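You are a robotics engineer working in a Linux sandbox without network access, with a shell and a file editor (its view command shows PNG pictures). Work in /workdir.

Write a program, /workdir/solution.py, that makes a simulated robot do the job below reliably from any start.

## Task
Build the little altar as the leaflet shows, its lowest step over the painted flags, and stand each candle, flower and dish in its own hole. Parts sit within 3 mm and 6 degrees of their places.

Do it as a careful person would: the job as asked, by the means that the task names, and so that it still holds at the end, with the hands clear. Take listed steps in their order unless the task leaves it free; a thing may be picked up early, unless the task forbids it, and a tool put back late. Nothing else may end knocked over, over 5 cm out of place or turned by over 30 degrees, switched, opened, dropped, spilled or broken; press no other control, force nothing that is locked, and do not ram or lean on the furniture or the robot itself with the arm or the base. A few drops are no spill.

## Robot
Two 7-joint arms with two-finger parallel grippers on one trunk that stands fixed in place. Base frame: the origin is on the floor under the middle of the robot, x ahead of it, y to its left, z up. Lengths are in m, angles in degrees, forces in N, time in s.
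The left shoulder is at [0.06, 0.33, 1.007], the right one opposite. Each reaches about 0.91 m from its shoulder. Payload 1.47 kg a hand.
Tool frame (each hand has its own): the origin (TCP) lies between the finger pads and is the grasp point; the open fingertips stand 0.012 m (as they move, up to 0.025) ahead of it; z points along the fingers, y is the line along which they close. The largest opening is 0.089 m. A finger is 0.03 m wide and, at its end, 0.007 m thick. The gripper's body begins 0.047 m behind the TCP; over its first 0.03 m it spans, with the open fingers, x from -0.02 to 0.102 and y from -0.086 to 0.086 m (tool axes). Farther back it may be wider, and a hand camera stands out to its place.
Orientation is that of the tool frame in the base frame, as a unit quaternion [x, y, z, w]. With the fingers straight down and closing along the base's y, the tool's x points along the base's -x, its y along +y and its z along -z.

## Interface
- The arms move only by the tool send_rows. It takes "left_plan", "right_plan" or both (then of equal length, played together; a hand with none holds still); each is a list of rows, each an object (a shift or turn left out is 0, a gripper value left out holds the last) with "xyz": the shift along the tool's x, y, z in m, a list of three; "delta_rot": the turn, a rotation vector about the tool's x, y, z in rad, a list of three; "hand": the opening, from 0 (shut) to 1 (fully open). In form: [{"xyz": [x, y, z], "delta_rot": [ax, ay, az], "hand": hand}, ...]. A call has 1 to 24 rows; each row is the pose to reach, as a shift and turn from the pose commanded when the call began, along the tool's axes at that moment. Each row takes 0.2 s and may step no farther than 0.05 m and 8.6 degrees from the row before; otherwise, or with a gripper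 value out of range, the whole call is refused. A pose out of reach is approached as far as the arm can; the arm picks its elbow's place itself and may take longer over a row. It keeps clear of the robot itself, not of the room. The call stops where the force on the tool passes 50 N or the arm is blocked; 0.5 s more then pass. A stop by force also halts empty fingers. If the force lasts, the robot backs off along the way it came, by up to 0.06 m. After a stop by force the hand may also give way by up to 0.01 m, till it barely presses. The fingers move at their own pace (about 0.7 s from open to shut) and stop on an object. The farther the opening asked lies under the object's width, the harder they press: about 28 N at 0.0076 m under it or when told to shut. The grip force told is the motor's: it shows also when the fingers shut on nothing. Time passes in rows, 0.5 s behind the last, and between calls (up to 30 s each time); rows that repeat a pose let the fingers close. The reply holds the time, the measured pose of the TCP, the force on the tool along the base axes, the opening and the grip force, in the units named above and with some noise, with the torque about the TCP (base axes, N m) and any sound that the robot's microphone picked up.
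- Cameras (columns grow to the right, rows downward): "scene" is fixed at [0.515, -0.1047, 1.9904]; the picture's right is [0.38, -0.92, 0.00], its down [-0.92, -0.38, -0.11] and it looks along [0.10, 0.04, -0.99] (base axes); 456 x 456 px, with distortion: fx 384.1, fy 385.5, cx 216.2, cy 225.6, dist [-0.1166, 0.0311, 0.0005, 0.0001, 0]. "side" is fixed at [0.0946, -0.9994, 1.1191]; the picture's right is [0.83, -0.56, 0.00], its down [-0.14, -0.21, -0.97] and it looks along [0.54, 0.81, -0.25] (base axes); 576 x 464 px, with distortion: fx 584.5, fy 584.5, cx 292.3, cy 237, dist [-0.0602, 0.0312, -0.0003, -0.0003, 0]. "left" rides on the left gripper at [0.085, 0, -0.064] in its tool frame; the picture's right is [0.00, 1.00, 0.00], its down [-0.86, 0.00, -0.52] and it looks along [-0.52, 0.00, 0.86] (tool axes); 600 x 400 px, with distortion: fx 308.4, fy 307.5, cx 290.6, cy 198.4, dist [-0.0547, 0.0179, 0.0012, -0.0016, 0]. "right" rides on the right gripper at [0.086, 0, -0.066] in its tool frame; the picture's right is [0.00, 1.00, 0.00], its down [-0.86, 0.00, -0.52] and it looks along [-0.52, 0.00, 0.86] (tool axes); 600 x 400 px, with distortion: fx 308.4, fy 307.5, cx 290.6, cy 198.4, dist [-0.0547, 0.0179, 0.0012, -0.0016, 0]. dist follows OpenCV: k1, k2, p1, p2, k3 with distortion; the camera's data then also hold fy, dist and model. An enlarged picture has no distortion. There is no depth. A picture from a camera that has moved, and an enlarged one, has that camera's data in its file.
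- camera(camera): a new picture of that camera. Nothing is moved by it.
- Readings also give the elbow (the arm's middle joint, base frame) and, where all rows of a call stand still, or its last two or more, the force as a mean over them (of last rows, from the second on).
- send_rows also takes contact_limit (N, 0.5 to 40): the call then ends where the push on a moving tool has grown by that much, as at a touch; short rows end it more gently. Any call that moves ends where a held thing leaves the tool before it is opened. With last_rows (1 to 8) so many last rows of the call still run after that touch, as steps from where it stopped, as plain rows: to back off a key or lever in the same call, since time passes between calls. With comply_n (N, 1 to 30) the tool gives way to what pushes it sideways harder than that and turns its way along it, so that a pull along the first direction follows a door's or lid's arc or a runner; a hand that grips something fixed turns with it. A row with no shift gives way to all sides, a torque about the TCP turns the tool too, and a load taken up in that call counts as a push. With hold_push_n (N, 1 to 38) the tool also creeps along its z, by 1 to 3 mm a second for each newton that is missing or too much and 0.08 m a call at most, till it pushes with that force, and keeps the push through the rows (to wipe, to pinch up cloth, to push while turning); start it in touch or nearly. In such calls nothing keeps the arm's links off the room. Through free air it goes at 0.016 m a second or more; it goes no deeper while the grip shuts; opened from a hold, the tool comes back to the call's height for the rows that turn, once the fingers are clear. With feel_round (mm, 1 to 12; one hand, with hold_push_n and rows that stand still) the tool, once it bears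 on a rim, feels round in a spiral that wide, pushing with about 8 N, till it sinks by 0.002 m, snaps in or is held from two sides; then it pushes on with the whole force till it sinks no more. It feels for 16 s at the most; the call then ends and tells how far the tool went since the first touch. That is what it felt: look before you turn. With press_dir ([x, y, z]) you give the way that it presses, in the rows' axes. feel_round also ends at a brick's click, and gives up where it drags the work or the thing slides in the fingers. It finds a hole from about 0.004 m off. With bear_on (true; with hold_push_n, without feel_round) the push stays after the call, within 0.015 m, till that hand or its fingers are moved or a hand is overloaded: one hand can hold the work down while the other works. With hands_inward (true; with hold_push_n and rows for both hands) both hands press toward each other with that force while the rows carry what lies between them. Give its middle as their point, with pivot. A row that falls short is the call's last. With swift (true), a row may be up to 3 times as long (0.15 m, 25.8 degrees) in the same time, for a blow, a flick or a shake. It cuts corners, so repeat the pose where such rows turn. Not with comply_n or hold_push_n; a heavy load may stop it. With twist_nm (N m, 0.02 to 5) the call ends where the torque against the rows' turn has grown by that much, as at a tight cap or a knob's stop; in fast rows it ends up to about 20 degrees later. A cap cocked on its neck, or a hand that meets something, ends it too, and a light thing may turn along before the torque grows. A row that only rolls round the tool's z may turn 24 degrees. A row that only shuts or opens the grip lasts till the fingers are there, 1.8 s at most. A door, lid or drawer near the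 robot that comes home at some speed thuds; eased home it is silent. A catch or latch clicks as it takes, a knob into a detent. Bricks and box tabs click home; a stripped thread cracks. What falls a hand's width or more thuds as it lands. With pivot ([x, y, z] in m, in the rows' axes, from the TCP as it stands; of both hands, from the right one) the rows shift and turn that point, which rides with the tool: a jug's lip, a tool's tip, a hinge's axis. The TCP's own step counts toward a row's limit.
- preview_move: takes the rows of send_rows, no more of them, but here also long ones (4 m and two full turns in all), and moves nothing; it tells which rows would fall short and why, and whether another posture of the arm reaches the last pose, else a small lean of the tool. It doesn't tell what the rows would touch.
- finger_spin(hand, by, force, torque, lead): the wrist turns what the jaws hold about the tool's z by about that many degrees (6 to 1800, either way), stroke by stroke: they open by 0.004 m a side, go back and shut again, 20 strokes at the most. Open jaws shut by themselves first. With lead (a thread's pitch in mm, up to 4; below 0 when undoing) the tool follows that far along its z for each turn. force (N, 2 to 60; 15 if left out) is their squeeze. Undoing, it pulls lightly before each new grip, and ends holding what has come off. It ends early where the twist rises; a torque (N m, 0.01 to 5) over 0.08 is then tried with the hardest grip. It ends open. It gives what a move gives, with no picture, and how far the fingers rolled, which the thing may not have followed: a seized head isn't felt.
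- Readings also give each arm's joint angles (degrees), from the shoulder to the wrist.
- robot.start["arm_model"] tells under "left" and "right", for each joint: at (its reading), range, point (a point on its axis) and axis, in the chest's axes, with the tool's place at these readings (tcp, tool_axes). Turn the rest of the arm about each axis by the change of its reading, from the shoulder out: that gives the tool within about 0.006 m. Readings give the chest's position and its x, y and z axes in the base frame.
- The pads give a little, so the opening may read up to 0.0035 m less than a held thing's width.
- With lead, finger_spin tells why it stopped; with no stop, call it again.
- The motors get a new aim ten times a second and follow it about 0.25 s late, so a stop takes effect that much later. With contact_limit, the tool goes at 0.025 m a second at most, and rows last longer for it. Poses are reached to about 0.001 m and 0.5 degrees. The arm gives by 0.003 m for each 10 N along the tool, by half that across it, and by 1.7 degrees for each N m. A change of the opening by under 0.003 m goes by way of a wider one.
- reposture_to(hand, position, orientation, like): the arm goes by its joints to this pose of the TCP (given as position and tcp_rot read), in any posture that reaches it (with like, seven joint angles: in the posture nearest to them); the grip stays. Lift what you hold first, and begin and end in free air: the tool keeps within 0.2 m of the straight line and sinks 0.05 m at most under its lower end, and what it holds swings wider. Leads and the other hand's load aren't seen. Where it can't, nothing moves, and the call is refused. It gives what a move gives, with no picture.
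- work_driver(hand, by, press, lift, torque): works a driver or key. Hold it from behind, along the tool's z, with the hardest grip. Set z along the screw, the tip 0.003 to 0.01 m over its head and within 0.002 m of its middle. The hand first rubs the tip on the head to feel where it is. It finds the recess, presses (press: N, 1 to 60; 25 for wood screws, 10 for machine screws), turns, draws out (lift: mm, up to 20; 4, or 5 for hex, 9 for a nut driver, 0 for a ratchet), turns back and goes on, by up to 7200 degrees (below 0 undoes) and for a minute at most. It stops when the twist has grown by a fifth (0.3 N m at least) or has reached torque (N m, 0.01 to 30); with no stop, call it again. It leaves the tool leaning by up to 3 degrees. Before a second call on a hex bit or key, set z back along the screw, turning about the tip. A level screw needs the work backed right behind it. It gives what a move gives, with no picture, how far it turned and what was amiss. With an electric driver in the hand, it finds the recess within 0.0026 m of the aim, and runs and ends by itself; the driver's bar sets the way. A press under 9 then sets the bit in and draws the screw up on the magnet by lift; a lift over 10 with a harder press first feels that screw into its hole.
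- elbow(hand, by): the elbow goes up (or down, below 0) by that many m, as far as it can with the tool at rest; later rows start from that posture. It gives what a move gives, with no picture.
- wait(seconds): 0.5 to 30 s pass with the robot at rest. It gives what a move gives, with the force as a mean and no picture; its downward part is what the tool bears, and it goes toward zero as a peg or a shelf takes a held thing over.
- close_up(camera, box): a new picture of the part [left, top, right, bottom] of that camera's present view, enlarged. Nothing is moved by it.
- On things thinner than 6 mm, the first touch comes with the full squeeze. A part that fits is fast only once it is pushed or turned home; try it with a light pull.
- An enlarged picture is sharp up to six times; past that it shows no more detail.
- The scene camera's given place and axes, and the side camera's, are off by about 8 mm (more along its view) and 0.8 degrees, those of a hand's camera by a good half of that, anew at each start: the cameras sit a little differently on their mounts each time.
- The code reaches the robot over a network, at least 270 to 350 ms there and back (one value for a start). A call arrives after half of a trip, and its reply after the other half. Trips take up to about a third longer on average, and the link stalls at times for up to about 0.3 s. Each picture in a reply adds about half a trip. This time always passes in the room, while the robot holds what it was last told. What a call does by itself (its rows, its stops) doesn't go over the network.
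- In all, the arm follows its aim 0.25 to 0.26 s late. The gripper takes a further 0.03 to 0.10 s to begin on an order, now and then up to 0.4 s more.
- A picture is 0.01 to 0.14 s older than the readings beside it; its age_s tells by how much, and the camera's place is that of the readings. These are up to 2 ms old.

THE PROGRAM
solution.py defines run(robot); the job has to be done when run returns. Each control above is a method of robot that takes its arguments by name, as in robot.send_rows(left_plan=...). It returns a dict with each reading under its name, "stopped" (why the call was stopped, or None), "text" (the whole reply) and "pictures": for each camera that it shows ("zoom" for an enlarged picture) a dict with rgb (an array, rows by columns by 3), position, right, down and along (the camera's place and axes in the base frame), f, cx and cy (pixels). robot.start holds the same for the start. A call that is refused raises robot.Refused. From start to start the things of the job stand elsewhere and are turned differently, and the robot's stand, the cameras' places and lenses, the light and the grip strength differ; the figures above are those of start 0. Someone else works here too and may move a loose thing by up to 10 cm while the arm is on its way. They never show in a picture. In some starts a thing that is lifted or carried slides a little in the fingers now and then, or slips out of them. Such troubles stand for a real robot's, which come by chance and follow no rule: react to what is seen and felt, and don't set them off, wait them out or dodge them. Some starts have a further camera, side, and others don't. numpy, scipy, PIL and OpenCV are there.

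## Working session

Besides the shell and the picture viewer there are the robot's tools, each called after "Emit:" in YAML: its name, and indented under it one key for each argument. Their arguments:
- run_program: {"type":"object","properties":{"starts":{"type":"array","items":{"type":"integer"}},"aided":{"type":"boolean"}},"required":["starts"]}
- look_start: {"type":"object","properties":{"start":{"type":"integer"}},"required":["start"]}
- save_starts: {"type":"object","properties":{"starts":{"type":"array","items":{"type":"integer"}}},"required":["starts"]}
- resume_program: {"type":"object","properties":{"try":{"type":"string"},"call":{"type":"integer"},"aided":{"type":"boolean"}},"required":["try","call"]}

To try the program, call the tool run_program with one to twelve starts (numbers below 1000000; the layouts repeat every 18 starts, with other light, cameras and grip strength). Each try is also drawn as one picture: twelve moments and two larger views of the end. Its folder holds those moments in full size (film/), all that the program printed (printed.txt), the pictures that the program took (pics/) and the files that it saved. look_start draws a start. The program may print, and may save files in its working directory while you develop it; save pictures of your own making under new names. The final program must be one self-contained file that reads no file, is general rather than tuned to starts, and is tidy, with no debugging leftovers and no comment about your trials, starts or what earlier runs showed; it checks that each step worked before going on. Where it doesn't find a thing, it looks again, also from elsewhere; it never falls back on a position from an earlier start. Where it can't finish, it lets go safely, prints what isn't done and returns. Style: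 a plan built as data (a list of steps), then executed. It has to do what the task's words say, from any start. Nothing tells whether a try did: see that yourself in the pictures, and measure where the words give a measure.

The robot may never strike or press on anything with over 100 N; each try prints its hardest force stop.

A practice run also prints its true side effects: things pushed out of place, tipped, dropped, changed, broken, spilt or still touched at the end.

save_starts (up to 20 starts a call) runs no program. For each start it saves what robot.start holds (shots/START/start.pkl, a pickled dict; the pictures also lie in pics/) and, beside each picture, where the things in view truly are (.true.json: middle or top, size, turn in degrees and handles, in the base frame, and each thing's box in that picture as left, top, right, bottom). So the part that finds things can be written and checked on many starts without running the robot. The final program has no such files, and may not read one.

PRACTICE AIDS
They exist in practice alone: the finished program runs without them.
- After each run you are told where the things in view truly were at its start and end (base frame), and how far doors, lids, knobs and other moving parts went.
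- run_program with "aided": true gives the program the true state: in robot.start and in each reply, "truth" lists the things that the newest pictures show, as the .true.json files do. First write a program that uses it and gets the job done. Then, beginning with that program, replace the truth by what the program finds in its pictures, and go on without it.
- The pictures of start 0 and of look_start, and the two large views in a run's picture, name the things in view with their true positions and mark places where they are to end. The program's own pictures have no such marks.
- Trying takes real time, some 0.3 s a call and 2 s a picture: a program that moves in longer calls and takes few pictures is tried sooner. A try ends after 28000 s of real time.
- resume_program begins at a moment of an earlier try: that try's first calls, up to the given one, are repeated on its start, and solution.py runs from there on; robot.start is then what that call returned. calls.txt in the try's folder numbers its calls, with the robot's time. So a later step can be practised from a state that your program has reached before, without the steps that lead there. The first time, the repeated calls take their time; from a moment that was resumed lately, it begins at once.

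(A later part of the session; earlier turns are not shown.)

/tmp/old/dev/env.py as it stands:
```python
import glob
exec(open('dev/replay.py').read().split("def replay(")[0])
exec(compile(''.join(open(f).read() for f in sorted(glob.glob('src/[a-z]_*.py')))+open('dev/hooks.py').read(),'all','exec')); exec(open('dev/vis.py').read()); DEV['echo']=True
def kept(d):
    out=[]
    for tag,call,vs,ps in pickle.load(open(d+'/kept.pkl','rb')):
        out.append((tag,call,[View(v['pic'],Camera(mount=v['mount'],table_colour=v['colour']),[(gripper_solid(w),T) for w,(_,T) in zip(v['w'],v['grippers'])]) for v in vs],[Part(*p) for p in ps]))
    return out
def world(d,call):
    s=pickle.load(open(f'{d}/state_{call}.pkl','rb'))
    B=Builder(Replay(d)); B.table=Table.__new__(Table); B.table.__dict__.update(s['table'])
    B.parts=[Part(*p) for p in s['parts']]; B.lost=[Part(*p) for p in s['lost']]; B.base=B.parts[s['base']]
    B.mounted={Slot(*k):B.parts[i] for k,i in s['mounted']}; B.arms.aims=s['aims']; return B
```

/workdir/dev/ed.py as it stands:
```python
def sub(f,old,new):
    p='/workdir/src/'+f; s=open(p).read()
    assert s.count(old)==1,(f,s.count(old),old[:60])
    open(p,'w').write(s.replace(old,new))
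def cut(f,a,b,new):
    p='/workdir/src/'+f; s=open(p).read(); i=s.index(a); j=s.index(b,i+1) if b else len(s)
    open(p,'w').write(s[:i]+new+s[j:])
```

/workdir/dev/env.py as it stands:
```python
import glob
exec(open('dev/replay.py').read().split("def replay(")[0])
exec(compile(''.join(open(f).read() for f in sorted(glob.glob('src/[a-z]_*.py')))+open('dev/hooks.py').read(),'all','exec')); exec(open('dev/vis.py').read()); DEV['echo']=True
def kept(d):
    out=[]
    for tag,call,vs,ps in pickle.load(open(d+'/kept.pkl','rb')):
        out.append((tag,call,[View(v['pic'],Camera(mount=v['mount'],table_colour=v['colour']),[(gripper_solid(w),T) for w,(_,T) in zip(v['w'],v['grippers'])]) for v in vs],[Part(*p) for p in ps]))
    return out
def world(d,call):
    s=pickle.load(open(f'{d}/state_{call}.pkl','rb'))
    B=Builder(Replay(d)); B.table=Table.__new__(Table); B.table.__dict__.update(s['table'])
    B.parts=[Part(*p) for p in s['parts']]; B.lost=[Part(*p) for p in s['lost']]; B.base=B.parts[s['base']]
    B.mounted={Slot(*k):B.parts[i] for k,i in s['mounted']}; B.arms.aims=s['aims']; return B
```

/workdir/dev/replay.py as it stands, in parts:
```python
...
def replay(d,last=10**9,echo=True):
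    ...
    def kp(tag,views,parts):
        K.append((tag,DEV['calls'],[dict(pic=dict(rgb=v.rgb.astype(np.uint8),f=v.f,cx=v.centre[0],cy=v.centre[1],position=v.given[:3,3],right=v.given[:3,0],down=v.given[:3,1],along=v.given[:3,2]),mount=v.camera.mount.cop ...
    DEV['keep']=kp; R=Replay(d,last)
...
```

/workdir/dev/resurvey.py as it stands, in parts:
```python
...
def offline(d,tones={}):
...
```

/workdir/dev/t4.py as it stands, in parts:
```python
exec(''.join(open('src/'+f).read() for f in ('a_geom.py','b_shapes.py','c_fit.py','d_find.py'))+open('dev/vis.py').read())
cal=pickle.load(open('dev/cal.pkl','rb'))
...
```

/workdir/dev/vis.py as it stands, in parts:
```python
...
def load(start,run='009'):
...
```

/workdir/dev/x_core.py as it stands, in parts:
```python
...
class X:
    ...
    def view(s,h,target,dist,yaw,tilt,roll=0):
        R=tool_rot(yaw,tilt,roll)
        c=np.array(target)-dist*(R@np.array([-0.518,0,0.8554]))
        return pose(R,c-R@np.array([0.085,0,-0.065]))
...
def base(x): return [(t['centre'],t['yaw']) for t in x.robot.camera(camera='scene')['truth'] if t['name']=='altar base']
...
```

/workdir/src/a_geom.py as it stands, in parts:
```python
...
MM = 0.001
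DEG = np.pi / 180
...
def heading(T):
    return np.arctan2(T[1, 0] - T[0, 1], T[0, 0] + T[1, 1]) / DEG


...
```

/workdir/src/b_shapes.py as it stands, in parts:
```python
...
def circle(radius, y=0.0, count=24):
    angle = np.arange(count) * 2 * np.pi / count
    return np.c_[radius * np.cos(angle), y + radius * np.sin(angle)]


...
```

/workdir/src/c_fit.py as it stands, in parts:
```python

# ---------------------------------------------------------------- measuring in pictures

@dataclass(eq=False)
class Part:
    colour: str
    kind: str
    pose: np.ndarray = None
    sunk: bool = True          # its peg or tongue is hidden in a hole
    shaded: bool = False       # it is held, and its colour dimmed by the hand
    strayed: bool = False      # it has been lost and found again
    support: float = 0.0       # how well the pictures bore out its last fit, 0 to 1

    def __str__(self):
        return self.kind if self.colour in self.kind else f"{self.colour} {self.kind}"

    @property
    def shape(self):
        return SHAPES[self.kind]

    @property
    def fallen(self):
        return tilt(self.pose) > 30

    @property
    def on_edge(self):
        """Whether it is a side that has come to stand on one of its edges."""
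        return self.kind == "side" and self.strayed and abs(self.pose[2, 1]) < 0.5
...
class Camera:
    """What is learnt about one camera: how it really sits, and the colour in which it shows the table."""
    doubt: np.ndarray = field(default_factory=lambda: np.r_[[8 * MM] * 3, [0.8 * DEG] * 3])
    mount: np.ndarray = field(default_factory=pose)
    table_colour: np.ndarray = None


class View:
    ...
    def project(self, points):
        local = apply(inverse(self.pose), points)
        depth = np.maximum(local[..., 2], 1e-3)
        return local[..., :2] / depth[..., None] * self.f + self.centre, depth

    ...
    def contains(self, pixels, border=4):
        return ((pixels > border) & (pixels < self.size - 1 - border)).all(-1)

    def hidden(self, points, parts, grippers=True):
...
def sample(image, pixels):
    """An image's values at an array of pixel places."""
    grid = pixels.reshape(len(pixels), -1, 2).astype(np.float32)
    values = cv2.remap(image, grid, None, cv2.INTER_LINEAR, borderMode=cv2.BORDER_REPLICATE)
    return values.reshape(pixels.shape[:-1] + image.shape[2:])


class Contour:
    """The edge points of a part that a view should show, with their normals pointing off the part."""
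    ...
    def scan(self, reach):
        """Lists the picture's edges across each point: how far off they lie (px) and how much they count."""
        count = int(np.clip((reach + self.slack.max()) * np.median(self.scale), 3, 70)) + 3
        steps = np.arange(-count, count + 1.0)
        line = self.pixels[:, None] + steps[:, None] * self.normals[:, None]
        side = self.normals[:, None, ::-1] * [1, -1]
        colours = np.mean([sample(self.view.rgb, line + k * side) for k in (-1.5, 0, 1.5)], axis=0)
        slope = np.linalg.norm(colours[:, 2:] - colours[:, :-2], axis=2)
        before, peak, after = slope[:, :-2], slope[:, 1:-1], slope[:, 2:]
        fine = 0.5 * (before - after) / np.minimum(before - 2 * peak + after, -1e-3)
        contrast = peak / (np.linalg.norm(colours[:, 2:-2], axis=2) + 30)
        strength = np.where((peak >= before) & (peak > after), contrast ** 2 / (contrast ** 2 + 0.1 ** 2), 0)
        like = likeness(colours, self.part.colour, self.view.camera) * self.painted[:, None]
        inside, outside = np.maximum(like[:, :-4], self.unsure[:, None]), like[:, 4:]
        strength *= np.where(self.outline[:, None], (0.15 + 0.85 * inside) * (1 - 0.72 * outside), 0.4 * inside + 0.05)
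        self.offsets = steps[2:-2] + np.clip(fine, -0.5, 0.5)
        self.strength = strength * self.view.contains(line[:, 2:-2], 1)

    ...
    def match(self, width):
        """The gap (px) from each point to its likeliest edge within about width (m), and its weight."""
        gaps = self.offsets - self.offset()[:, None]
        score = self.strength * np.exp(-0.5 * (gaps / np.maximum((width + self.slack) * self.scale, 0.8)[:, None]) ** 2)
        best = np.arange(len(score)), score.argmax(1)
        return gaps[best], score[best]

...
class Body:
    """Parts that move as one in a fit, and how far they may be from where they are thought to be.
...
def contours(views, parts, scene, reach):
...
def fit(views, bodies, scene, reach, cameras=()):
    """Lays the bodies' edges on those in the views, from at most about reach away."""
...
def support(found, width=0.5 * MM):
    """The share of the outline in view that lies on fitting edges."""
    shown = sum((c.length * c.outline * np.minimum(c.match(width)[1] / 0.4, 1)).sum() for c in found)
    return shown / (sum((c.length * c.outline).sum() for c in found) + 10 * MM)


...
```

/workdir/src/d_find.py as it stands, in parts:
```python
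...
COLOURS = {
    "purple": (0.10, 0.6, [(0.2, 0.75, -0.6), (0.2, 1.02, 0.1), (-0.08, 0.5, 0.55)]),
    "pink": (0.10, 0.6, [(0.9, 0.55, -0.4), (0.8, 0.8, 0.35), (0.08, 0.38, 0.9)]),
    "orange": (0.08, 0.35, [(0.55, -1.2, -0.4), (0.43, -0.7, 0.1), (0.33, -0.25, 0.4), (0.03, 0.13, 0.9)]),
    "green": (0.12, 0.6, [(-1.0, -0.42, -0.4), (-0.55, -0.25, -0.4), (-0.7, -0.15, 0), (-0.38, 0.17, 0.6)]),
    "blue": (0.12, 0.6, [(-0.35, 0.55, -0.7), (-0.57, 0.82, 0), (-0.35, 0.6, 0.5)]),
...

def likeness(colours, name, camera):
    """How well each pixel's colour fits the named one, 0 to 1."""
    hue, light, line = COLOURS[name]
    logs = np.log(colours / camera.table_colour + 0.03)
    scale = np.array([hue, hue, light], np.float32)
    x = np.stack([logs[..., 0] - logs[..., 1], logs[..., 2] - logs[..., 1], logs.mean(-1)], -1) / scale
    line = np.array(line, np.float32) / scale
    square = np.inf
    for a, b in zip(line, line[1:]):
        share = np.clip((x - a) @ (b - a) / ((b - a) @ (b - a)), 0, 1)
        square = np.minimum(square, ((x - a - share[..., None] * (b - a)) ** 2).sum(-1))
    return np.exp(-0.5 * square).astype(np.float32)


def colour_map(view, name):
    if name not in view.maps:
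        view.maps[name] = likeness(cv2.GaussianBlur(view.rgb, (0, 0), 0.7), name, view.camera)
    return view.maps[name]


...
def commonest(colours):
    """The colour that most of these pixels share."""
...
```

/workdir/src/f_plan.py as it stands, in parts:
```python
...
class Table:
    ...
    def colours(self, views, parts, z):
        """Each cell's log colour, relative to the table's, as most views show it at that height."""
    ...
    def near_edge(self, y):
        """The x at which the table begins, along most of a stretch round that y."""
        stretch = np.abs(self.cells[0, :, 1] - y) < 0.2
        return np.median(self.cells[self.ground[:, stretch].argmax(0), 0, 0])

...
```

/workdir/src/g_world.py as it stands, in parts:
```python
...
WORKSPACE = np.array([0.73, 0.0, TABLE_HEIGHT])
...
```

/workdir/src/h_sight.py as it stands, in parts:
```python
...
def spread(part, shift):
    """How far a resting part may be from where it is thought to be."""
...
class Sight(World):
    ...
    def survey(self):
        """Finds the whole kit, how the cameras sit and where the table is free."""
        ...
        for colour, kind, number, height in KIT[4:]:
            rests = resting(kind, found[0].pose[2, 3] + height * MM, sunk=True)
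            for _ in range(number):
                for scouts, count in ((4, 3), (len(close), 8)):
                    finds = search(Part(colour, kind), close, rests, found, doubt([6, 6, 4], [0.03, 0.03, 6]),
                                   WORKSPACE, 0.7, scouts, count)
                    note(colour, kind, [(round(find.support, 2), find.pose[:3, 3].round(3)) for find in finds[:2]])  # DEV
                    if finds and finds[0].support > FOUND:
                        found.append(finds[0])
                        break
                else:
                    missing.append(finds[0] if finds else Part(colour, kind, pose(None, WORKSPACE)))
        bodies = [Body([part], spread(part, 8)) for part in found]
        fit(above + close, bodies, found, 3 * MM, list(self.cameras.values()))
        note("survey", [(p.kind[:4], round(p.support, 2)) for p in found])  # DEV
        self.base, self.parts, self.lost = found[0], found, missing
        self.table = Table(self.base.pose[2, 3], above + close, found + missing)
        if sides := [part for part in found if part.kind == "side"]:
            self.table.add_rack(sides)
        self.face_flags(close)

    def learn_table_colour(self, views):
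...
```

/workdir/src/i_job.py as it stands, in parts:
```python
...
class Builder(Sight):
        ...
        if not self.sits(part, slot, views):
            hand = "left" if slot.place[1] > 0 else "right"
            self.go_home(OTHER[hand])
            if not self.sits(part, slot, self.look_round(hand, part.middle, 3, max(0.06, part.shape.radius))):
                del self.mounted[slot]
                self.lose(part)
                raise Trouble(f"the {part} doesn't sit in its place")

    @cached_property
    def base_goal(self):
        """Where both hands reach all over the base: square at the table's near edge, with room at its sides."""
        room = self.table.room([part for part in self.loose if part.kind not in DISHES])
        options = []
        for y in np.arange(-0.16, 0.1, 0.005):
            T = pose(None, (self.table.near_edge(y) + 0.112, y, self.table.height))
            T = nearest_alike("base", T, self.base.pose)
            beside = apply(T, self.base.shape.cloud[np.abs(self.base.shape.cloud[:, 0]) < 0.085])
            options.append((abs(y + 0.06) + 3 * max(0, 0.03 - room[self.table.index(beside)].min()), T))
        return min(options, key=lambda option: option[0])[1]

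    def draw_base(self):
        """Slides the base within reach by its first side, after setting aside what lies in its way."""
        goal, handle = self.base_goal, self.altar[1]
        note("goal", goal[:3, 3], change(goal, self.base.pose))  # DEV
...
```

View /workdir/v/a.png

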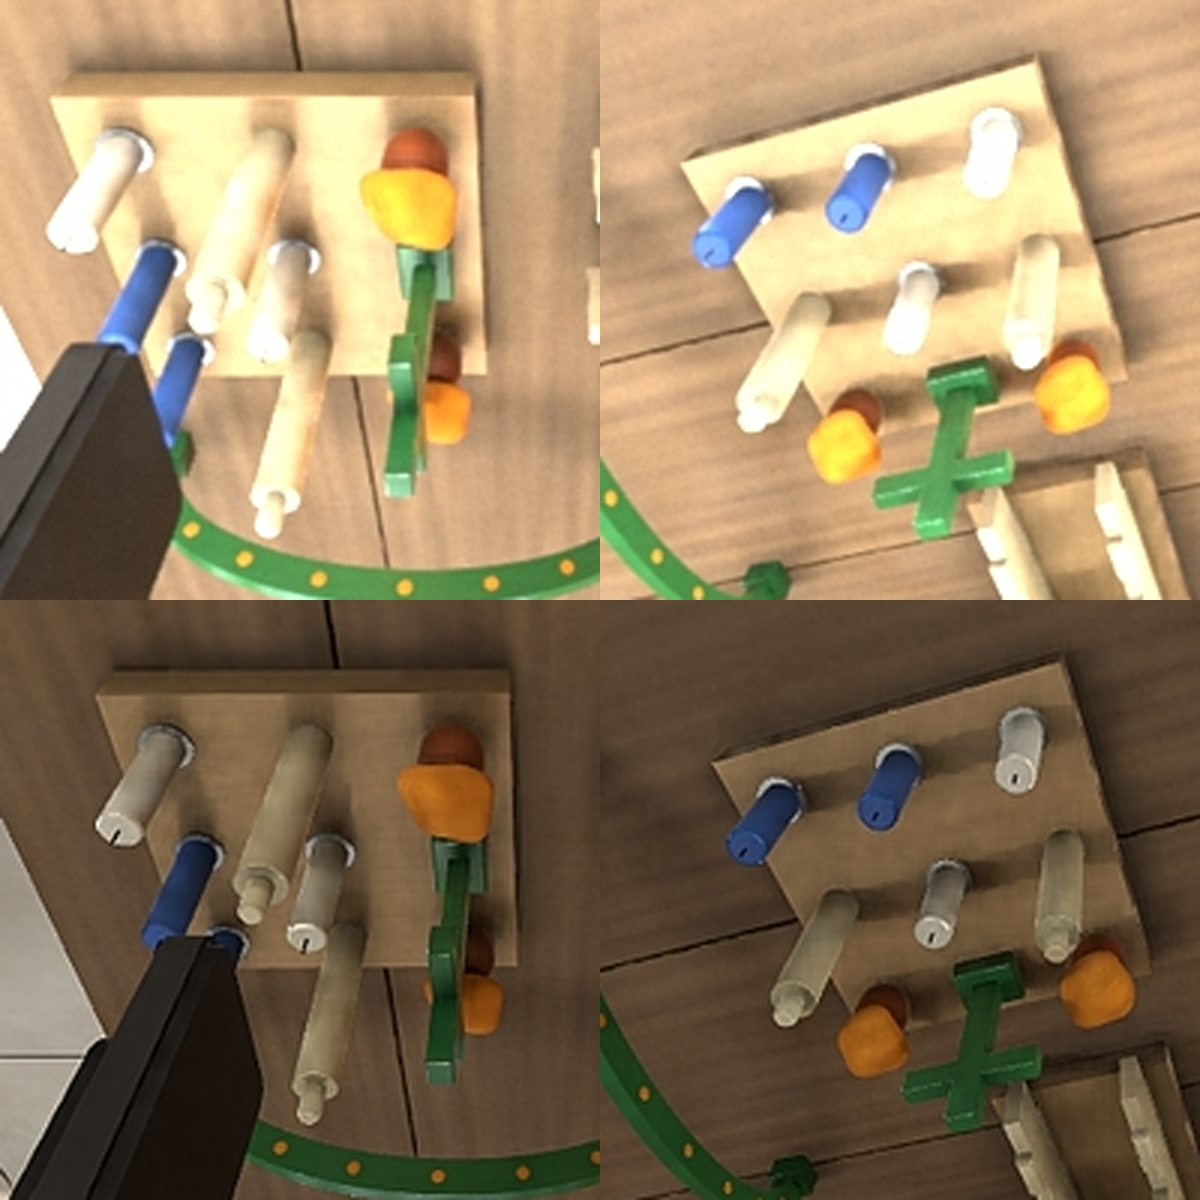

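```bash
cd /workdir && cat > /tmp/e.py <<'EOF'
exec(open('/workdir/dev/ed.py').read())
cut('d_find.py','def likeness(','def colour_map','''TINT = np.array([[1, 0, 1 / 3], [-1, -1, 1 / 3], [0, 1, 1 / 3]], np.float32)      # from log red, green and blue to these


def likeness(colours, name, camera):
    """How well each pixel's colour fits the named one, 0 to 1; an overexposed camera shows that one burnt out."""
    hue, light, line = COLOURS[name]
    scale = np.array([hue, hue, light], np.float32)
    x = np.log(colours / camera.table_colour + 0.03) @ TINT / scale
    line, ceiling = np.array(line) @ np.linalg.inv(TINT), np.log(255 / camera.table_colour + 0.03)
    if (line > ceiling).any():
        line = np.vstack([*np.linspace(line[:-1], line[1:], 3, False, axis=1), line[-1]])
    line = (np.minimum(line, ceiling) @ TINT / scale).astype(np.float32)
    square = np.inf
    for a, b in zip(line, line[1:]):
        share = np.clip((x - a) @ (b - a) / ((b - a) @ (b - a) + 1e-9), 0, 1)
        square = np.minimum(square, ((x - a - share[..., None] * (b - a)) ** 2).sum(-1))
    return np.exp(-0.5 * square).astype(np.float32)


''')
EOF
python3 /tmp/e.py && cat > /tmp/t3.py <<'EOF'
exec(open('dev/resurvey.py').read())
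note=lambda *a:None
# supports at the poses found in 175 (same layout), with 193's own camera mounts
def supports(d,ref,tones={}):
    B=offline(d,tones); P,_=pickle.load(open(ref+'/surv.pkl','rb')); _,C=pickle.load(open(d+'/surv.pkl','rb'))
    for k,c in B.cameras.items(): c.mount=C[k][0].copy()
    B.learn_table_colour(B.above+B.close)
    parts=[Part(*p) for p in P]
    fit(B.above+B.close,[Body([p],spread(p,4)) for p in parts],parts,6*MM,list(B.cameras.values()))
    for name in ('right','left'):
        V=[v for v in B.close if v.camera is B.cameras[name]]
        F=contours(V,parts,parts,3*MM)
        print(name,' '.join(f'{str(p).split()[-1][:4]} {support([c for c in F if c.part is p]):.2f}' for p in parts))
    return B,parts
if __name__=='__main__':
    supports('runs/030_start193','runs/029_start175'); supports('runs/029_start175','runs/029_start175')
EOF
time python3 /tmp/t3.py
```

```text
right base 0.76 step 0.88 step 0.89 step 0.45 side 0.89 side 0.90 mari 0.55 mari 0.55 arch 0.88 cros 0.67 cand 0.85 cand 0.87 bowl 0.61 bowl 0.66 pot 0.42 post 0.51 post 0.46 cand 0.70 cand 0.70
left base 0.71 step 0.89 step 0.92 step 0.94 side 0.88 side 0.83 mari 0.81 mari 0.56 arch 0.59 cros 0.70 cand 0.55 cand 0.00 bowl 0.81 bowl 0.73 pot 0.57 post 0.06 post 0.63 cand 0.56 cand 0.60
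right base 0.77 step 0.76 step 0.73 step 0.81 side 0.90 side 0.90 mari 0.90 mari 0.89 arch 0.84 cros 0.69 cand 0.89 cand 0.88 bowl 0.69 bowl 0.78 pot 0.50 post 0.65 post 0.62 cand 0.78 cand 0.76
left base 0.64 step 0.87 step 0.92 step 0.93 side 0.88 side 0.00 mari 0.74 mari 0.56 arch 0.45 cros 0.66 cand 0.50 cand 0.00 bowl 0.77 bowl 0.73 pot 0.49 post 0.00 post 0.49 cand 0.43 cand 0.60
real	0m6.028s
user	0m6.829s
sys	0m0.101s
```

```bash
cd /workdir && grep -n "table_colour\|\.rgb\|Camera(" src/*.py
```

```text
src/c_fit.py:49:    table_colour: np.ndarray = None
src/c_fit.py:56:        self.rgb = np.asarray(picture["rgb"], np.float32)
src/c_fit.py:57:        self.size = np.array(self.rgb.shape[1::-1])
src/c_fit.py:77:        self.camera = Camera(np.r_[[shift * MM] * 3, [degrees * DEG] * 3], table_colour=self.camera.table_colour)
src/c_fit.py:138:        colours = np.mean([sample(self.view.rgb, line + k * side) for k in (-1.5, 0, 1.5)], axis=0)
src/d_find.py:30:    x = np.log(colours / camera.table_colour + 0.03) @ TINT / scale
src/d_find.py:31:    line, ceiling = np.array(line) @ np.linalg.inv(TINT), np.log(255 / camera.table_colour + 0.03)
src/d_find.py:44:        view.maps[name] = likeness(cv2.GaussianBlur(view.rgb, (0, 0), 0.7), name, view.camera)
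src/d_find.py:51:        logs = np.log(cv2.GaussianBlur(view.rgb, (0, 0), 0.7) + 20)
src/d_find.py:61:    mask = np.ones(view.rgb.shape[:2], np.uint8)
src/f_plan.py:42:            logs = np.log(sample(view.rgb, pixels) / view.camera.table_colour + 0.03) - 0.03
src/g_world.py:37:        self.cameras = {"left": Camera(), "right": Camera(), "scene": Camera(2 * Camera().doubt)}
src/h_sight.py:58:        self.learn_table_colour(above + close)
src/h_sight.py:93:    def learn_table_colour(self, views):
src/h_sight.py:99:                colours.append(sample(view.rgb, pixels)[view.contains(pixels) & ~view.hidden(spots, [])])
src/h_sight.py:100:            camera.table_colour = commonest(np.vstack(colours))
src/h_sight.py:112:                    logs = np.log(sample(view.rgb, pixels)[shown] / view.camera.table_colour + 0.1)
```

```bash
cd /workdir && cat > /tmp/e.py <<'EOF'
exec(open('/workdir/dev/ed.py').read())
sub('c_fit.py','''    """What is learnt about one camera: how it really sits, and the colour in which it shows the table."""''',
'''    """What is learnt about one camera: how it really sits, how it is exposed and how it then shows the table."""''')
sub('c_fit.py','''    table_colour: np.ndarray = None
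''','''    levels: np.ndarray = None          # what each of its 256 levels would be at the usual exposure
    table_colour: np.ndarray = None

    def expose(self, table_colour):
        """Learns the exposure from the colour that the table has in the camera's own pictures."""
        levels = np.arange(2048)
        light = np.where(levels < 11, levels / 3294, ((levels + 14) / 269) ** 2.4)
        gain = light[TABLE_GREEN] / np.interp(table_colour[1], levels, light)
        self.levels = np.interp(gain * light[:256], light, levels).astype(np.float32)
        self.table_colour = np.interp(table_colour, levels[:256], self.levels).astype(np.float32)
''')
sub('c_fit.py','''# ---------------------------------------------------------------- measuring in pictures

''','''# ---------------------------------------------------------------- measuring in pictures

TABLE_GREEN = 68       # all pictures are levelled to the exposure at which the table has so much green


''')
sub('c_fit.py','''        self.rgb = np.asarray(picture["rgb"], np.float32)
        self.size = np.array(self.rgb.shape[1::-1])
''','''        self.raw = np.array(picture["rgb"], np.uint8)
        self.size = np.array(self.raw.shape[1::-1])
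''')
sub('c_fit.py','''    @property
    def pose(self):
        return self.given @ self.camera.mount
''','''    @cached_property
    def rgb(self):
        return self.camera.levels[self.raw]

    @property
    def pose(self):
        return self.given @ self.camera.mount
''')
sub('c_fit.py','''Camera(np.r_[[shift * MM] * 3, [degrees * DEG] * 3], table_colour=self.camera.table_colour)''',
'''replace(self.camera, doubt=np.r_[[shift * MM] * 3, [degrees * DEG] * 3], mount=pose())''')
sub('d_find.py','np.log(255 / camera.table_colour + 0.03)','np.log(camera.levels[-1] / camera.table_colour + 0.03)')
sub('h_sight.py','''                colours.append(sample(view.rgb, pixels)[view.contains(pixels) & ~view.hidden(spots, [])])
            camera.table_colour = commonest(np.vstack(colours))''','''                colours.append(sample(view.raw, pixels)[view.contains(pixels) & ~view.hidden(spots, [])])
            camera.expose(commonest(np.vstack(colours).astype(np.float32)))''')
EOF
python3 /tmp/e.py && sed -i "s/rgb=v.rgb.astype(np.uint8)/rgb=v.rgb.clip(0,255).astype(np.uint8)/" dev/replay.py && sed -i "s/Camera(mount=v\['mount'\],table_colour=v\['colour'\])/Camera(mount=v['mount'],levels=np.arange(256,dtype=np.float32),table_colour=v['colour'])/" dev/env.py && time python3 /tmp/t3.py; sed -n 18,75p src/f_plan.py
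```

```text
right base 0.76 step 0.78 step 0.84 step 0.50 side 0.89 side 0.89 mari 0.77 mari 0.83 arch 0.82 cros 0.64 cand 0.86 cand 0.86 bowl 0.61 bowl 0.67 pot 0.39 post 0.50 post 0.46 cand 0.70 cand 0.70
left base 0.71 step 0.89 step 0.91 step 0.94 side 0.85 side 0.83 mari 0.80 mari 0.55 arch 0.59 cros 0.71 cand 0.56 cand 0.00 bowl 0.79 bowl 0.71 pot 0.59 post 0.07 post 0.62 cand 0.55 cand 0.57
right base 0.76 step 0.77 step 0.73 step 0.79 side 0.90 side 0.90 mari 0.89 mari 0.89 arch 0.86 cros 0.70 cand 0.89 cand 0.88 bowl 0.68 bowl 0.76 pot 0.53 post 0.66 post 0.62 cand 0.78 cand 0.76
left base 0.63 step 0.87 step 0.92 step 0.92 side 0.87 side 0.00 mari 0.74 mari 0.56 arch 0.45 cros 0.65 cand 0.51 cand 0.00 bowl 0.77 bowl 0.74 pot 0.48 post 0.00 post 0.45 cand 0.42 cand 0.59
        self.ground = cv2.morphologyEx(ground, cv2.MORPH_OPEN, np.ones((15, 15))) > 0
        light = np.nan_to_num(high.mean(2))
        usual = cv2.medianBlur((np.clip(light, -1, 1) * 100 + 100).astype(np.uint8), 11) / 100 - 1
        raised = ((light > 0.3) | ((light > usual + 0.2) & (light > -0.05))) & self.ground
        _, labels, sizes, _ = cv2.connectedComponentsWithStats(raised.astype(np.uint8))
        self.raised = raised & (sizes[labels, cv2.CC_STAT_AREA] >= 5)
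        self.fixtures = np.vstack([self.layer(height + up)[self.raised] for up in (5 * MM, 12 * MM)])

    def layer(self, z):
        return np.dstack([self.cells, np.full(self.cells.shape[:2], z)])

    def add_rack(self, sides):
        """Marks the rack in which these sides stand, since it has much the table's colour."""
        rack = Solid([np.vstack([apply(side.pose, box((-80, 80), (-17, 17), (-20, 0)) * MM) for side in sides]) / MM])
        inside = rack.distance(self.layer(rack.middle[2]).reshape(-1, 3)).reshape(self.raised.shape) < 2 * MM
        self.raised |= inside
        self.fixtures = np.vstack([self.fixtures] + [self.layer(self.height + up * MM)[inside] for up in (6, 13, 20)])

    def colours(self, views, parts, z):
        """Each cell's log colour, relative to the table's, as most views show it at that height."""
        layers = []
        for view in views:
            pixels = view.project(self.layer(z))[0]
            bare = cv2.erode(unclaimed(view, parts).astype(np.float32), np.ones((5, 5)))
            logs = np.log(sample(view.rgb, pixels) / view.camera.table_colour + 0.03) - 0.03
            layers.append(np.where((view.contains(pixels) & (sample(bare, pixels) > 0.99))[..., None], logs, np.nan))
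        layers = np.sort(layers, axis=0)
        middle = np.maximum((~np.isnan(layers)).sum(0) - 1, 0) // 2
        return np.take_along_axis(layers, middle[None], 0)[0]

    def index(self, points):
        cell = ((points[..., :2] - self.CORNER) / self.CELL).round().astype(int)
        return tuple(np.clip(cell[..., k], 0, self.cells.shape[k] - 1) for k in (0, 1))

    def near(self, clouds, within):
        mask = np.zeros(self.cells.shape[:2], bool)
        for cloud in clouds:
            mask[self.index(cloud)] = True
        return self.distance(mask) <= within

    def distance(self, mask):
        """How far each cell is from the mask's cells."""
        return cv2.distanceTransform((~mask).astype(np.uint8), cv2.DIST_L2, 5) * self.CELL

    def near_edge(self, y):
        """The x at which the table begins, along most of a stretch round that y."""
        stretch = np.abs(self.cells[0, :, 1] - y) < 0.2
        return np.median(self.cells[self.ground[:, stretch].argmax(0), 0, 0])

    def takes_up(self, cloud):
        """Whether a fixture stands where these points would be."""
        return (self.near([self.cells[self.raised]], self.CELL)[self.index(cloud)]
                & (cloud[:, 2] < self.height + 9 * MM)).mean() > 0.25

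    def room(self, parts):
        """How far each cell is from the fixtures and from these parts."""
        return self.distance(self.raised | self.near([p.skin for p in parts], 0))

real	0m5.656s
user	0m6.649s
sys	0m0.080s
```

```bash
cd /workdir && cat > /tmp/e.py <<'EOF'
exec(open('/workdir/dev/ed.py').read())
sub('c_fit.py','''        contrast = peak / (np.linalg.norm(colours[:, 2:-2], axis=2) + 30)
''','''        unburnt = colours[:, 2:-2] * (colours[:, 2:-2] < 0.96 * self.view.camera.levels[-1])
        contrast = peak / (np.linalg.norm(unburnt, axis=2) + 30)
''')
EOF
python3 /tmp/e.py && python3 /tmp/t3.py && cat > /tmp/t4.py <<'EOF'
exec(open('/tmp/t3.py').read().split("if __name__")[0])
B,parts=supports('runs/030_start193','runs/029_start175')
rows=[]
for v in [v for v in B.close if v.camera is B.cameras['right']][:4]:
    row=[]
    for p in [p for p in parts if p.kind in('post','pot')]:
        c=Contour(v,p,[q for q in parts if q is not p]); 
        m=v.project(p.middle)[0]; z=4; x0,y0=(m-40).astype(int)
        M=np.array([[z,0,-z*x0],[0,z,-z*y0]],float)
        im=cv2.warpAffine(np.clip(v.rgb*1.9,0,255).astype(np.uint8)[...,::-1].copy(),M,(320,240+80),flags=cv2.INTER_CUBIC)
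        if len(c.pixels)>3:
            c.scan(3*MM); s=np.minimum(c.match(.5*MM)[1]/.4,1)
            for q,k,o in zip(c.pixels,s,c.outline):
                if o: cv2.circle(im,tuple(((q-[x0,y0])*z).astype(int).tolist()),1,(0,int(255*k),int(255*(1-k))),-1)
        row.append(im)
    rows.append(np.vstack(row))
cv2.imwrite('v/a.png',np.hstack(rows))
EOF
python3 /tmp/t4.py >/dev/null
```

```text
right base 0.76 step 0.78 step 0.84 step 0.50 side 0.89 side 0.90 mari 0.78 mari 0.84 arch 0.82 cros 0.64 cand 0.86 cand 0.87 bowl 0.61 bowl 0.68 pot 0.39 post 0.52 post 0.50 cand 0.71 cand 0.71
left base 0.71 step 0.89 step 0.91 step 0.94 side 0.85 side 0.83 mari 0.79 mari 0.56 arch 0.59 cros 0.70 cand 0.56 cand 0.00 bowl 0.79 bowl 0.71 pot 0.59 post 0.07 post 0.62 cand 0.54 cand 0.58
right base 0.76 step 0.77 step 0.73 step 0.79 side 0.90 side 0.90 mari 0.89 mari 0.89 arch 0.86 cros 0.70 cand 0.89 cand 0.88 bowl 0.68 bowl 0.76 pot 0.53 post 0.66 post 0.62 cand 0.78 cand 0.76
left base 0.63 step 0.87 step 0.92 step 0.92 side 0.87 side 0.00 mari 0.74 mari 0.56 arch 0.45 cros 0.65 cand 0.51 cand 0.00 bowl 0.77 bowl 0.74 pot 0.48 post 0.00 post 0.45 cand 0.42 cand 0.59
```

View /workdir/v/a.png

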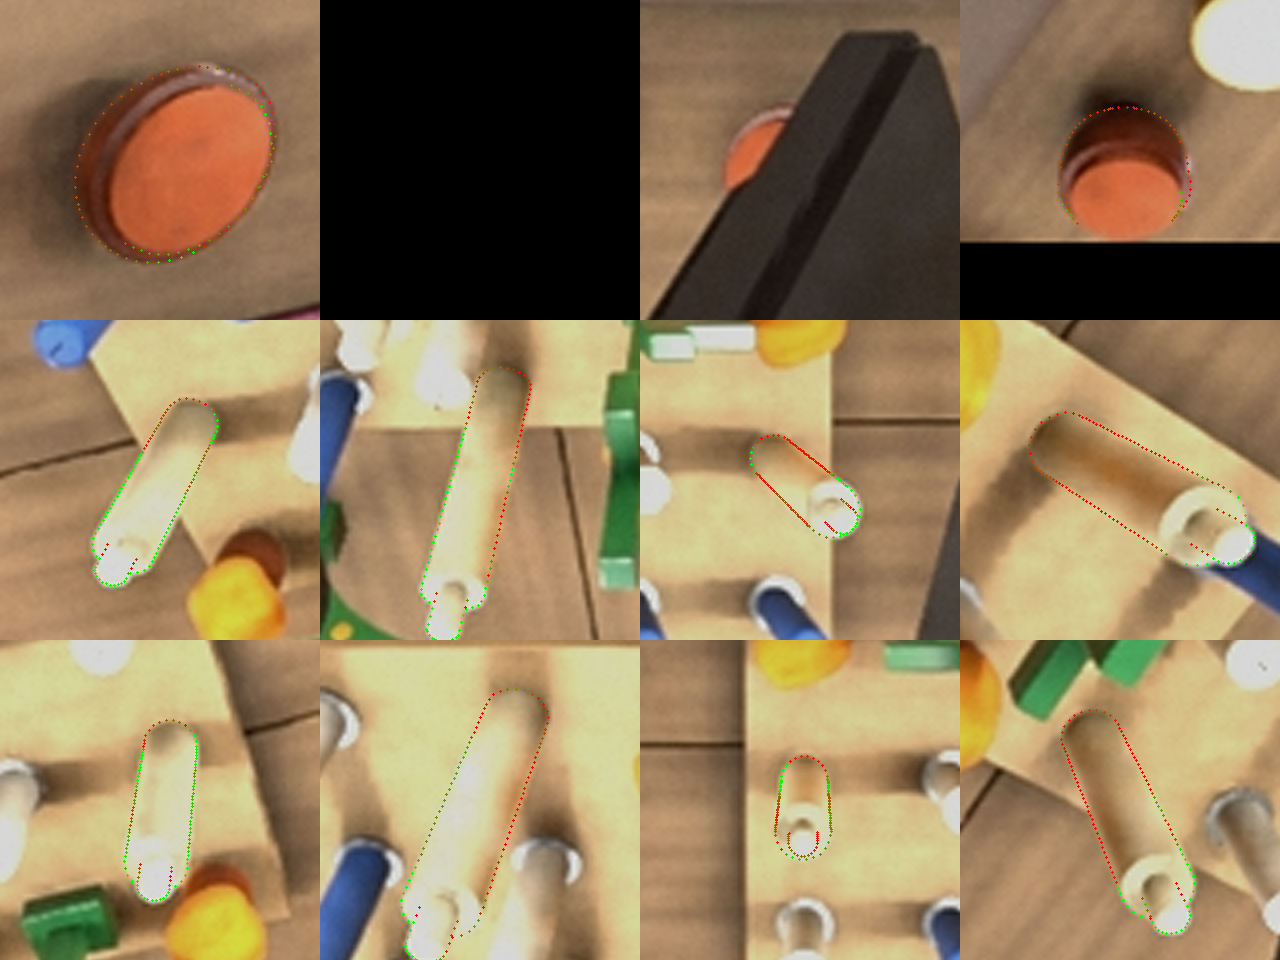

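```bash
cd /workdir && cat > dev/tone.py <<'EOF'
import numpy as np
def toned(stops,noise=1.5,seed=0):
    lv=np.arange(2048); light=np.where(lv<11,lv/3294,((lv+14)/269)**2.4); lut=np.interp(2.0**stops*light[:256],light,lv); rng=np.random.default_rng(seed)
    return lambda rgb:np.clip(lut[rgb]+(noise*rng.normal(size=rgb.shape) if stops<0 else 0),0,255).round().astype(np.uint8)
EOF
cat > /tmp/t5.py <<'EOF'
import os,sys
os.environ['OMP_NUM_THREADS']=os.environ['OPENBLAS_NUM_THREADS']='1'
exec(open('dev/resurvey.py').read()); exec(open('dev/tone.py').read()); cv2.setNumThreads(1)
note=lambda *a:None
for job in sys.argv[1:]:
    d,*t=job.split(':'); tones={t[0]:toned(float(t[1]))} if t else {}
    B=offline('runs/'+d,tones)
    try: B.survey()
    except Trouble as e: print(job,'TROUBLE',e,flush=True); continue
    S={}
    for p in B.parts: S[str(p)]=min(S.get(str(p),1),p.support)
    face=heading(B.base.pose)
    print(job[9:],' '.join(f'{k.split()[0][:3]}{k.split()[-1][:2]} {v*100:.0f}' for k,v in S.items()),f'yaw {face:.0f} raised {B.table.raised.sum()} ground {B.table.ground.sum()//100} edge {B.table.near_edge(-.06):.3f}','LOST' if B.lost else '',*[f'{p} {p.support:.2f}' for p in B.lost],flush=True)
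EOF
(python3 /tmp/t5.py 030_start193 029_start175 029_start175:right:3 029_start175:left:3 029_start175:scene:3 029_start175:right:-3 029_start175:left:-3 029_start175:scene:-3 020_start134 028_start267 > /tmp/o1.txt 2>&1 &
python3 /tmp/t5.py 029_start170 029_start170:right:3 029_start170:left:3 029_start170:scene:3 029_start170:right:-3 029_start173 029_start173:right:3 029_start178 029_start178:right:3 029_start178:right:2 > /tmp/o2.txt 2>&1; wait); cat /tmp/o1.txt /tmp/o2.txt
```

```text
193 broba 64 purst 89 pinst 91 orast 88 woosi 82 yelma 72 grear 78 grecr 53 bluca 73 crebo 54 redpo 54 woopo 48 whica 56 yaw -0 raised 2128 ground 414 edge 0.512 LOST wood post 0.41
175 broba 73 purst 89 pinst 91 orast 92 woosi 89 yelma 86 grear 86 grecr 71 bluca 89 crebo 75 woopo 64 whica 75 yaw 0 raised 2174 ground 416 edge 0.512 LOST red pot 0.44
175:right:3 broba 73 purst 89 pinst 92 orast 88 woosi 89 yelma 80 grear 85 grecr 70 bluca 87 crebo 75 woopo 61 whica 74 yaw 0 raised 1784 ground 412 edge 0.512 LOST red pot 0.42
175:left:3 broba 72 purst 89 pinst 87 orast 76 woosi 89 yelma 86 grear 86 grecr 71 bluca 88 crebo 72 redpo 52 woopo 62 whica 74 yaw 0 raised 2060 ground 407 edge 0.512 
175:scene:3 broba 73 purst 89 pinst 91 orast 92 woosi 90 yelma 86 grear 86 grecr 72 bluca 89 crebo 74 redpo 59 woopo 63 whica 74 yaw 0 raised 2139 ground 416 edge 0.512 
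175:right:-3 broba 68 purst 89 pinst 92 orast 92 woosi 87 yelma 83 grear 82 grecr 70 bluca 86 crebo 76 redpo 56 woopo 61 whica 74 yaw 0 raised 2148 ground 418 edge 0.512 
175:left:-3 broba 63 purst 89 pinst 91 orast 87 woosi 89 yelma 87 grear 86 grecr 70 bluca 89 crebo 71 redpo 51 woopo 62 whica 73 yaw 0 raised 2150 ground 416 edge 0.512 
175:scene:-3 broba 69 purst 89 pinst 92 orast 91 woosi 89 yelma 87 grear 84 grecr 70 bluca 89 crebo 73 redpo 56 woopo 63 whica 74 yaw 0 raised 2154 ground 416 edge 0.512 
134 broba 75 purst 88 pinst 87 orast 86 woosi 90 yelma 88 grear 84 grecr 76 bluca 90 crebo 80 redpo 62 woopo 63 whica 76 yaw -2 raised 2338 ground 426 edge 0.512 
267 broba 75 purst 92 pinst 92 orast 93 woosi 88 yelma 85 grear 84 grecr 69 bluca 91 crebo 77 redpo 63 woopo 60 whica 74 yaw 20 raised 2376 ground 440 edge 0.512 
170 broba 75 purst 93 pinst 94 orast 88 woosi 88 yelma 82 grear 82 grecr 72 bluca 90 crebo 76 redpo 62 woopo 62 whica 73 yaw -2 raised 2337 ground 426 edge 0.512 
170:right:3 broba 75 purst 93 pinst 94 orast 88 woosi 88 yelma 76 grear 82 grecr 71 bluca 84 crebo 69 redpo 56 woopo 52 whica 65 yaw -2 raised 1822 ground 419 edge 0.512 
170:left:3 broba 75 purst 93 pinst 94 orast 79 woosi 88 yelma 81 grear 82 grecr 71 bluca 90 crebo 75 redpo 52 woopo 59 whica 74 yaw -2 raised 2267 ground 425 edge 0.512 
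170:scene:3 broba 75 purst 93 pinst 94 orast 87 woosi 88 yelma 83 grear 82 grecr 71 bluca 88 crebo 74 redpo 59 woopo 60 whica 73 yaw -2 raised 2300 ground 426 edge 0.512 
170:right:-3 broba 70 purst 93 pinst 93 orast 88 woosi 88 yelma 82 grear 77 grecr 70 bluca 88 crebo 75 redpo 60 woopo 60 whica 71 yaw -2 raised 2323 ground 427 edge 0.512 
173 broba 76 purst 92 pinst 86 orast 90 woosi 90 yelma 87 grear 86 grecr 75 bluca 92 crebo 83 redpo 66 woopo 65 whica 77 yaw -1 raised 2232 ground 420 edge 0.512 
173:right:3 broba 76 purst 92 pinst 86 orast 90 woosi 90 yelma 84 grear 86 grecr 74 bluca 90 crebo 79 redpo 64 woopo 63 whica 76 yaw -1 raised 2158 ground 419 edge 0.512 
178 broba 71 purst 93 pinst 91 orast 89 woosi 89 yelma 86 grear 86 grecr 71 bluca 91 crebo 78 redpo 63 woopo 66 whica 77 yaw -3 raised 2267 ground 426 edge 0.512 
178:right:3 broba 71 purst 93 pinst 88 orast 89 woosi 86 yelma 81 grear 86 grecr 70 bluca 86 crebo 78 redpo 59 woopo 58 whica 74 yaw -3 raised 1825 ground 418 edge 0.512 
178:right:2 broba 71 purst 93 pinst 91 orast 89 woosi 88 yelma 80 grear 86 grecr 71 bluca 91 crebo 79 redpo 60 woopo 66 whica 75 yaw -3 raised 2270 ground 426 edge 0.512 
```

```bash
cd /workdir && cmp solution.py final_029.py && echo "solution = final_029" ; diff -r src src_029 | grep -c '^[<>]'; cat > /tmp/t6.py <<'EOF'
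import os,sys
os.environ['OMP_NUM_THREADS']=os.environ['OPENBLAS_NUM_THREADS']='1'
exec(open('dev/resurvey.py').read()); cv2.setNumThreads(1)
note=lambda *a:None
_search=search
def search(part,*a,**k):
    f=_search(part,*a,**k)
    if part.kind in ('pot','post'): print(part,a[-2:],[(round(p.support,2),(p.pose[:3,3]*1e3).round(1).tolist()) for p in f[:3]],flush=True)
    return f
B=offline('runs/'+sys.argv[1]); B.survey(); print('base z',B.base.pose[2,3]); print([(str(p),round(p.support,2),(p.pose[:3,3]*1e3).round(1).tolist()) for p in B.parts if p.kind in('pot','post','bowl')])
EOF
(python3 /tmp/t6.py 030_start193 > /tmp/o1.txt 2>&1 & python3 /tmp/t6.py 029_start175 > /tmp/o2.txt 2>&1; wait); cat /tmp/o1.txt /tmp/o2.txt
```

```text
solution = final_029
46
red pot (4, 3) [(np.float64(0.45), [595.6, -47.7, 745.6]), (np.float64(0.16), [553.0, -334.5, 741.9]), (np.float64(0.15), [806.9, -603.3, 748.4])]
wood post (4, 3) [(np.float64(0.5), [643.5, -368.9, 755.3]), (np.float64(0.41), [644.8, -269.4, 755.2]), (np.float64(0.16), [930.5, -190.6, 749.9])]
wood post (4, 3) [(np.float64(0.41), [644.8, -269.4, 755.2]), (np.float64(0.19), [510.3, -575.8, 756.3]), (np.float64(0.16), [909.7, -200.2, 753.5])]
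wood post (10, 8) [(np.float64(0.41), [644.8, -269.4, 755.2]), (np.float64(0.37), [392.1, -231.1, 751.4]), (np.float64(0.3), [376.7, -216.6, 752.7])]
base z 0.7396469834253487
[('cream bowl', np.float64(0.68), [609.0, 59.6, 745.6]), ('cream bowl', np.float64(0.54), [594.4, -126.7, 746.1]), ('red pot', np.float64(0.54), [596.5, -48.6, 745.6]), ('wood post', np.float64(0.48), [643.9, -369.4, 755.9])]
red pot (4, 3) [(np.float64(0.44), [595.9, -48.2, 746.4])]
red pot (10, 8) [(np.float64(0.44), [595.9, -48.2, 746.4]), (np.float64(0.13), [632.0, 331.3, 746.6]), (np.float64(0.09), [679.8, 333.9, 745.6])]
wood post (4, 3) [(np.float64(0.64), [643.3, -368.8, 756.4]), (np.float64(0.5), [644.6, -269.5, 756.3]), (np.float64(0.22), [653.5, -380.2, 755.9])]
wood post (4, 3) [(np.float64(0.5), [644.6, -269.5, 756.3]), (np.float64(0.13), [634.2, -397.5, 756.3])]
base z 0.7399588689997512
[('cream bowl', np.float64(0.77), [593.3, -127.6, 746.4]), ('cream bowl', np.float64(0.75), [609.3, 58.8, 746.2]), ('wood post', np.float64(0.69), [644.1, -370.0, 756.6]), ('wood post', np.float64(0.64), [644.1, -270.3, 756.5])]
```

```bash
cd /workdir && cat > /tmp/e.py <<'EOF'
exec(open('/workdir/dev/ed.py').read())
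sub('h_sight.py','''                        found.append(finds[0])
                        break
                else:
                    missing.append(finds[0] if finds else Part(colour, kind, pose(None, WORKSPACE)))
        bodies = [Body([part], spread(part, 8)) for part in found]
        fit(above + close, bodies, found, 3 * MM, list(self.cameras.values()))
''','''                        found.append(finds[0])
                        break
                    self.adjust(above + close, found)
                else:
                    missing.append(finds[0] if finds else Part(colour, kind, pose(None, WORKSPACE)))
        self.adjust(above + close, found)
''')
sub('h_sight.py','''    def learn_table_colour(self, views):''','''    def adjust(self, views, parts):
        """Fits these parts and the cameras' mounts to the views, all together."""
        fit(views, [Body([part], spread(part, 8)) for part in parts], parts, 3 * MM, list(self.cameras.values()))

    def learn_table_colour(self, views):''')
EOF
python3 /tmp/e.py; sed -n 53,92p src/h_sight.py; (python3 /tmp/t6.py 030_start193 > /tmp/o1.txt 2>&1 & python3 /tmp/t6.py 029_start175 > /tmp/o2.txt 2>&1; wait); cat /tmp/o1.txt /tmp/o2.txt | sed 's/np.float64//g'; tail -32 dev/hooks.py | head -0; grep -n "recorded" src/*.py; cat dev/drop4.py | head -30
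```

```text
    def survey(self):
        """Finds the whole kit, how the cameras sit and where the table is free."""
        for hand in HANDS:
            self.arms.reposture(hand, HOME[hand])
        above, close = self.tour()
        self.learn_table_colour(above + close)
        found, missing = [], []
        for colour, kind, _, height in KIT[:4]:
            rests, finds = resting(kind, TABLE_HEIGHT + height * MM, sunk=True), []
            for view in above + close[:4]:
                if view in above or not any(find.support > FOUND for find in finds):
                    finds += search(Part(colour, kind), [view], rests, found, doubt([9, 9, 3], [0.01, 0.01, 5]),
                                    WORKSPACE, 0.7, count=2)
            if not any(find.support > FOUND for find in finds):
                raise Trouble(f"no {kind} is in sight")
            found.append(max(finds, key=lambda find: find.support))
            note(kind, round(found[-1].support, 2), found[-1].pose[:3, 3])  # DEV
        for _ in range(2):
            calibrate(above + close, found, lambda part: spread(part, 30))
        for colour, kind, number, height in KIT[4:]:
            rests = resting(kind, found[0].pose[2, 3] + height * MM, sunk=True)
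            for _ in range(number):
                for scouts, count in ((4, 3), (len(close), 8)):
                    finds = search(Part(colour, kind), close, rests, found, doubt([6, 6, 4], [0.03, 0.03, 6]),
                                   WORKSPACE, 0.7, scouts, count)
                    note(colour, kind, [(round(find.support, 2), find.pose[:3, 3].round(3)) for find in finds[:2]])  # DEV
                    if finds and finds[0].support > FOUND:
                        found.append(finds[0])
                        break
                    self.adjust(above + close, found)
                else:
                    missing.append(finds[0] if finds else Part(colour, kind, pose(None, WORKSPACE)))
        self.adjust(above + close, found)
        note("survey", [(p.kind[:4], round(p.support, 2)) for p in found])  # DEV
        self.base, self.parts, self.lost = found[0], found, missing
        self.table = Table(self.base.pose[2, 3], above + close, found + missing)
        if sides := [part for part in found if part.kind == "side"]:
            self.table.add_rack(sides)
        self.face_flags(close)

red pot (4, 3) [((0.45), [595.6, -47.7, 745.6]), ((0.16), [553.0, -334.5, 741.9]), ((0.15), [806.9, -603.3, 748.4])]
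wood post (4, 3) [((0.5), [643.5, -368.9, 755.3]), ((0.41), [644.8, -269.4, 755.2]), ((0.16), [930.5, -190.6, 749.9])]
wood post (4, 3) [((0.41), [644.8, -269.4, 755.2]), ((0.19), [510.3, -575.8, 756.3]), ((0.16), [909.7, -200.2, 753.5])]
wood post (10, 8) [((0.42), [644.6, -269.7, 755.6]), ((0.37), [390.7, -232.5, 750.4]), ((0.32), [374.9, -217.8, 753.0])]
base z 0.7397033674330329
[('cream bowl', (0.78), [610.1, 59.0, 746.0]), ('cream bowl', (0.75), [593.7, -127.6, 745.8]), ('red pot', (0.6), [598.3, -49.5, 745.6]), ('wood post', (0.57), [644.4, -370.1, 756.1])]
red pot (4, 3) [((0.44), [595.9, -48.2, 746.4])]
red pot (10, 8) [((0.56), [597.6, -49.6, 746.1]), ((0.11), [624.2, 329.2, 746.1]), ((0.1), [675.9, 331.4, 746.1])]
wood post (4, 3) [((0.65), [644.1, -369.9, 756.6]), ((0.6), [644.2, -270.2, 756.5]), ((0.15), [672.2, -397.7, 754.1])]
wood post (4, 3) [((0.6), [644.2, -270.2, 756.5]), ((0.14), [672.1, -397.8, 754.0]), ((0.13), [634.2, -401.5, 755.6])]
base z 0.7399953021466639
[('cream bowl', (0.77), [593.1, -127.6, 746.3]), ('cream bowl', (0.73), [609.2, 58.9, 746.2]), ('red pot', (0.59), [597.6, -49.6, 746.1]), ('wood post', (0.69), [644.1, -370.0, 756.6]), ('wood post', (0.64), [644.1, -270.2, 756.4])]
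src/i_job.py:374:    robot = recorded(robot)  # DEV

# ---- DEV: let one step go somewhere in its carry
del PLAN[7:-1]
_travel = World.travel
def _dropping(self, hand, goal, opening=None):
    if 'drop' not in DEV:
        rng = np.random.default_rng(int(np.asarray(self.arms.robot.start['pictures']['scene']['rgb'], np.int64).sum()))
        DEV['drop'] = [int(rng.integers(2, 5)), rng.uniform(0.1, 1), rng.uniform(-0.004, 0.004, 3) * [1, 1, 0]]
    if self.busy(hand) and 'step' in self.held.part.kind and DEV['drop'][0] == len(self.mounted):
        DEV['drop'][0] = None
        way = self.way(hand, goal, self.arms.opening(hand))[0]
        poses = [within_reach(hand, T) for A, B in zip([self.arms.aims[hand]] + way, way) for T in between(hand, A, B, 0.03, 7)]
        n = int(DEV['drop'][1] * min(len(poses) - 1, 21)); rows = []; poses = [shifted(T, DEV['drop'][2] * min(1, (k + 1) / 2)) for k, T in enumerate(poses)]
        for k, T in enumerate(poses[:n + 2]):
            step = inverse(self.arms.aims[hand]) @ T
            rows.append({"xyz": step[:3, 3].tolist(), "delta_rot": turn_vector(step[:3, :3]).tolist(), "hand": 0.70 if k >= n else 0})
        self.arms.call('send_rows', **{hand + '_plan': rows}); self.arms.aims[hand] = self.arms.tool(hand)
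        note('DROP', len(self.mounted), n, len(poses), self.arms.tool(hand)[:3, 3])
        self.arms.call('wait', seconds=0.5); self.arms.grip(hand, 0); self.follow()
    return _travel(self, hand, goal, opening)
World.travel = _dropping
```

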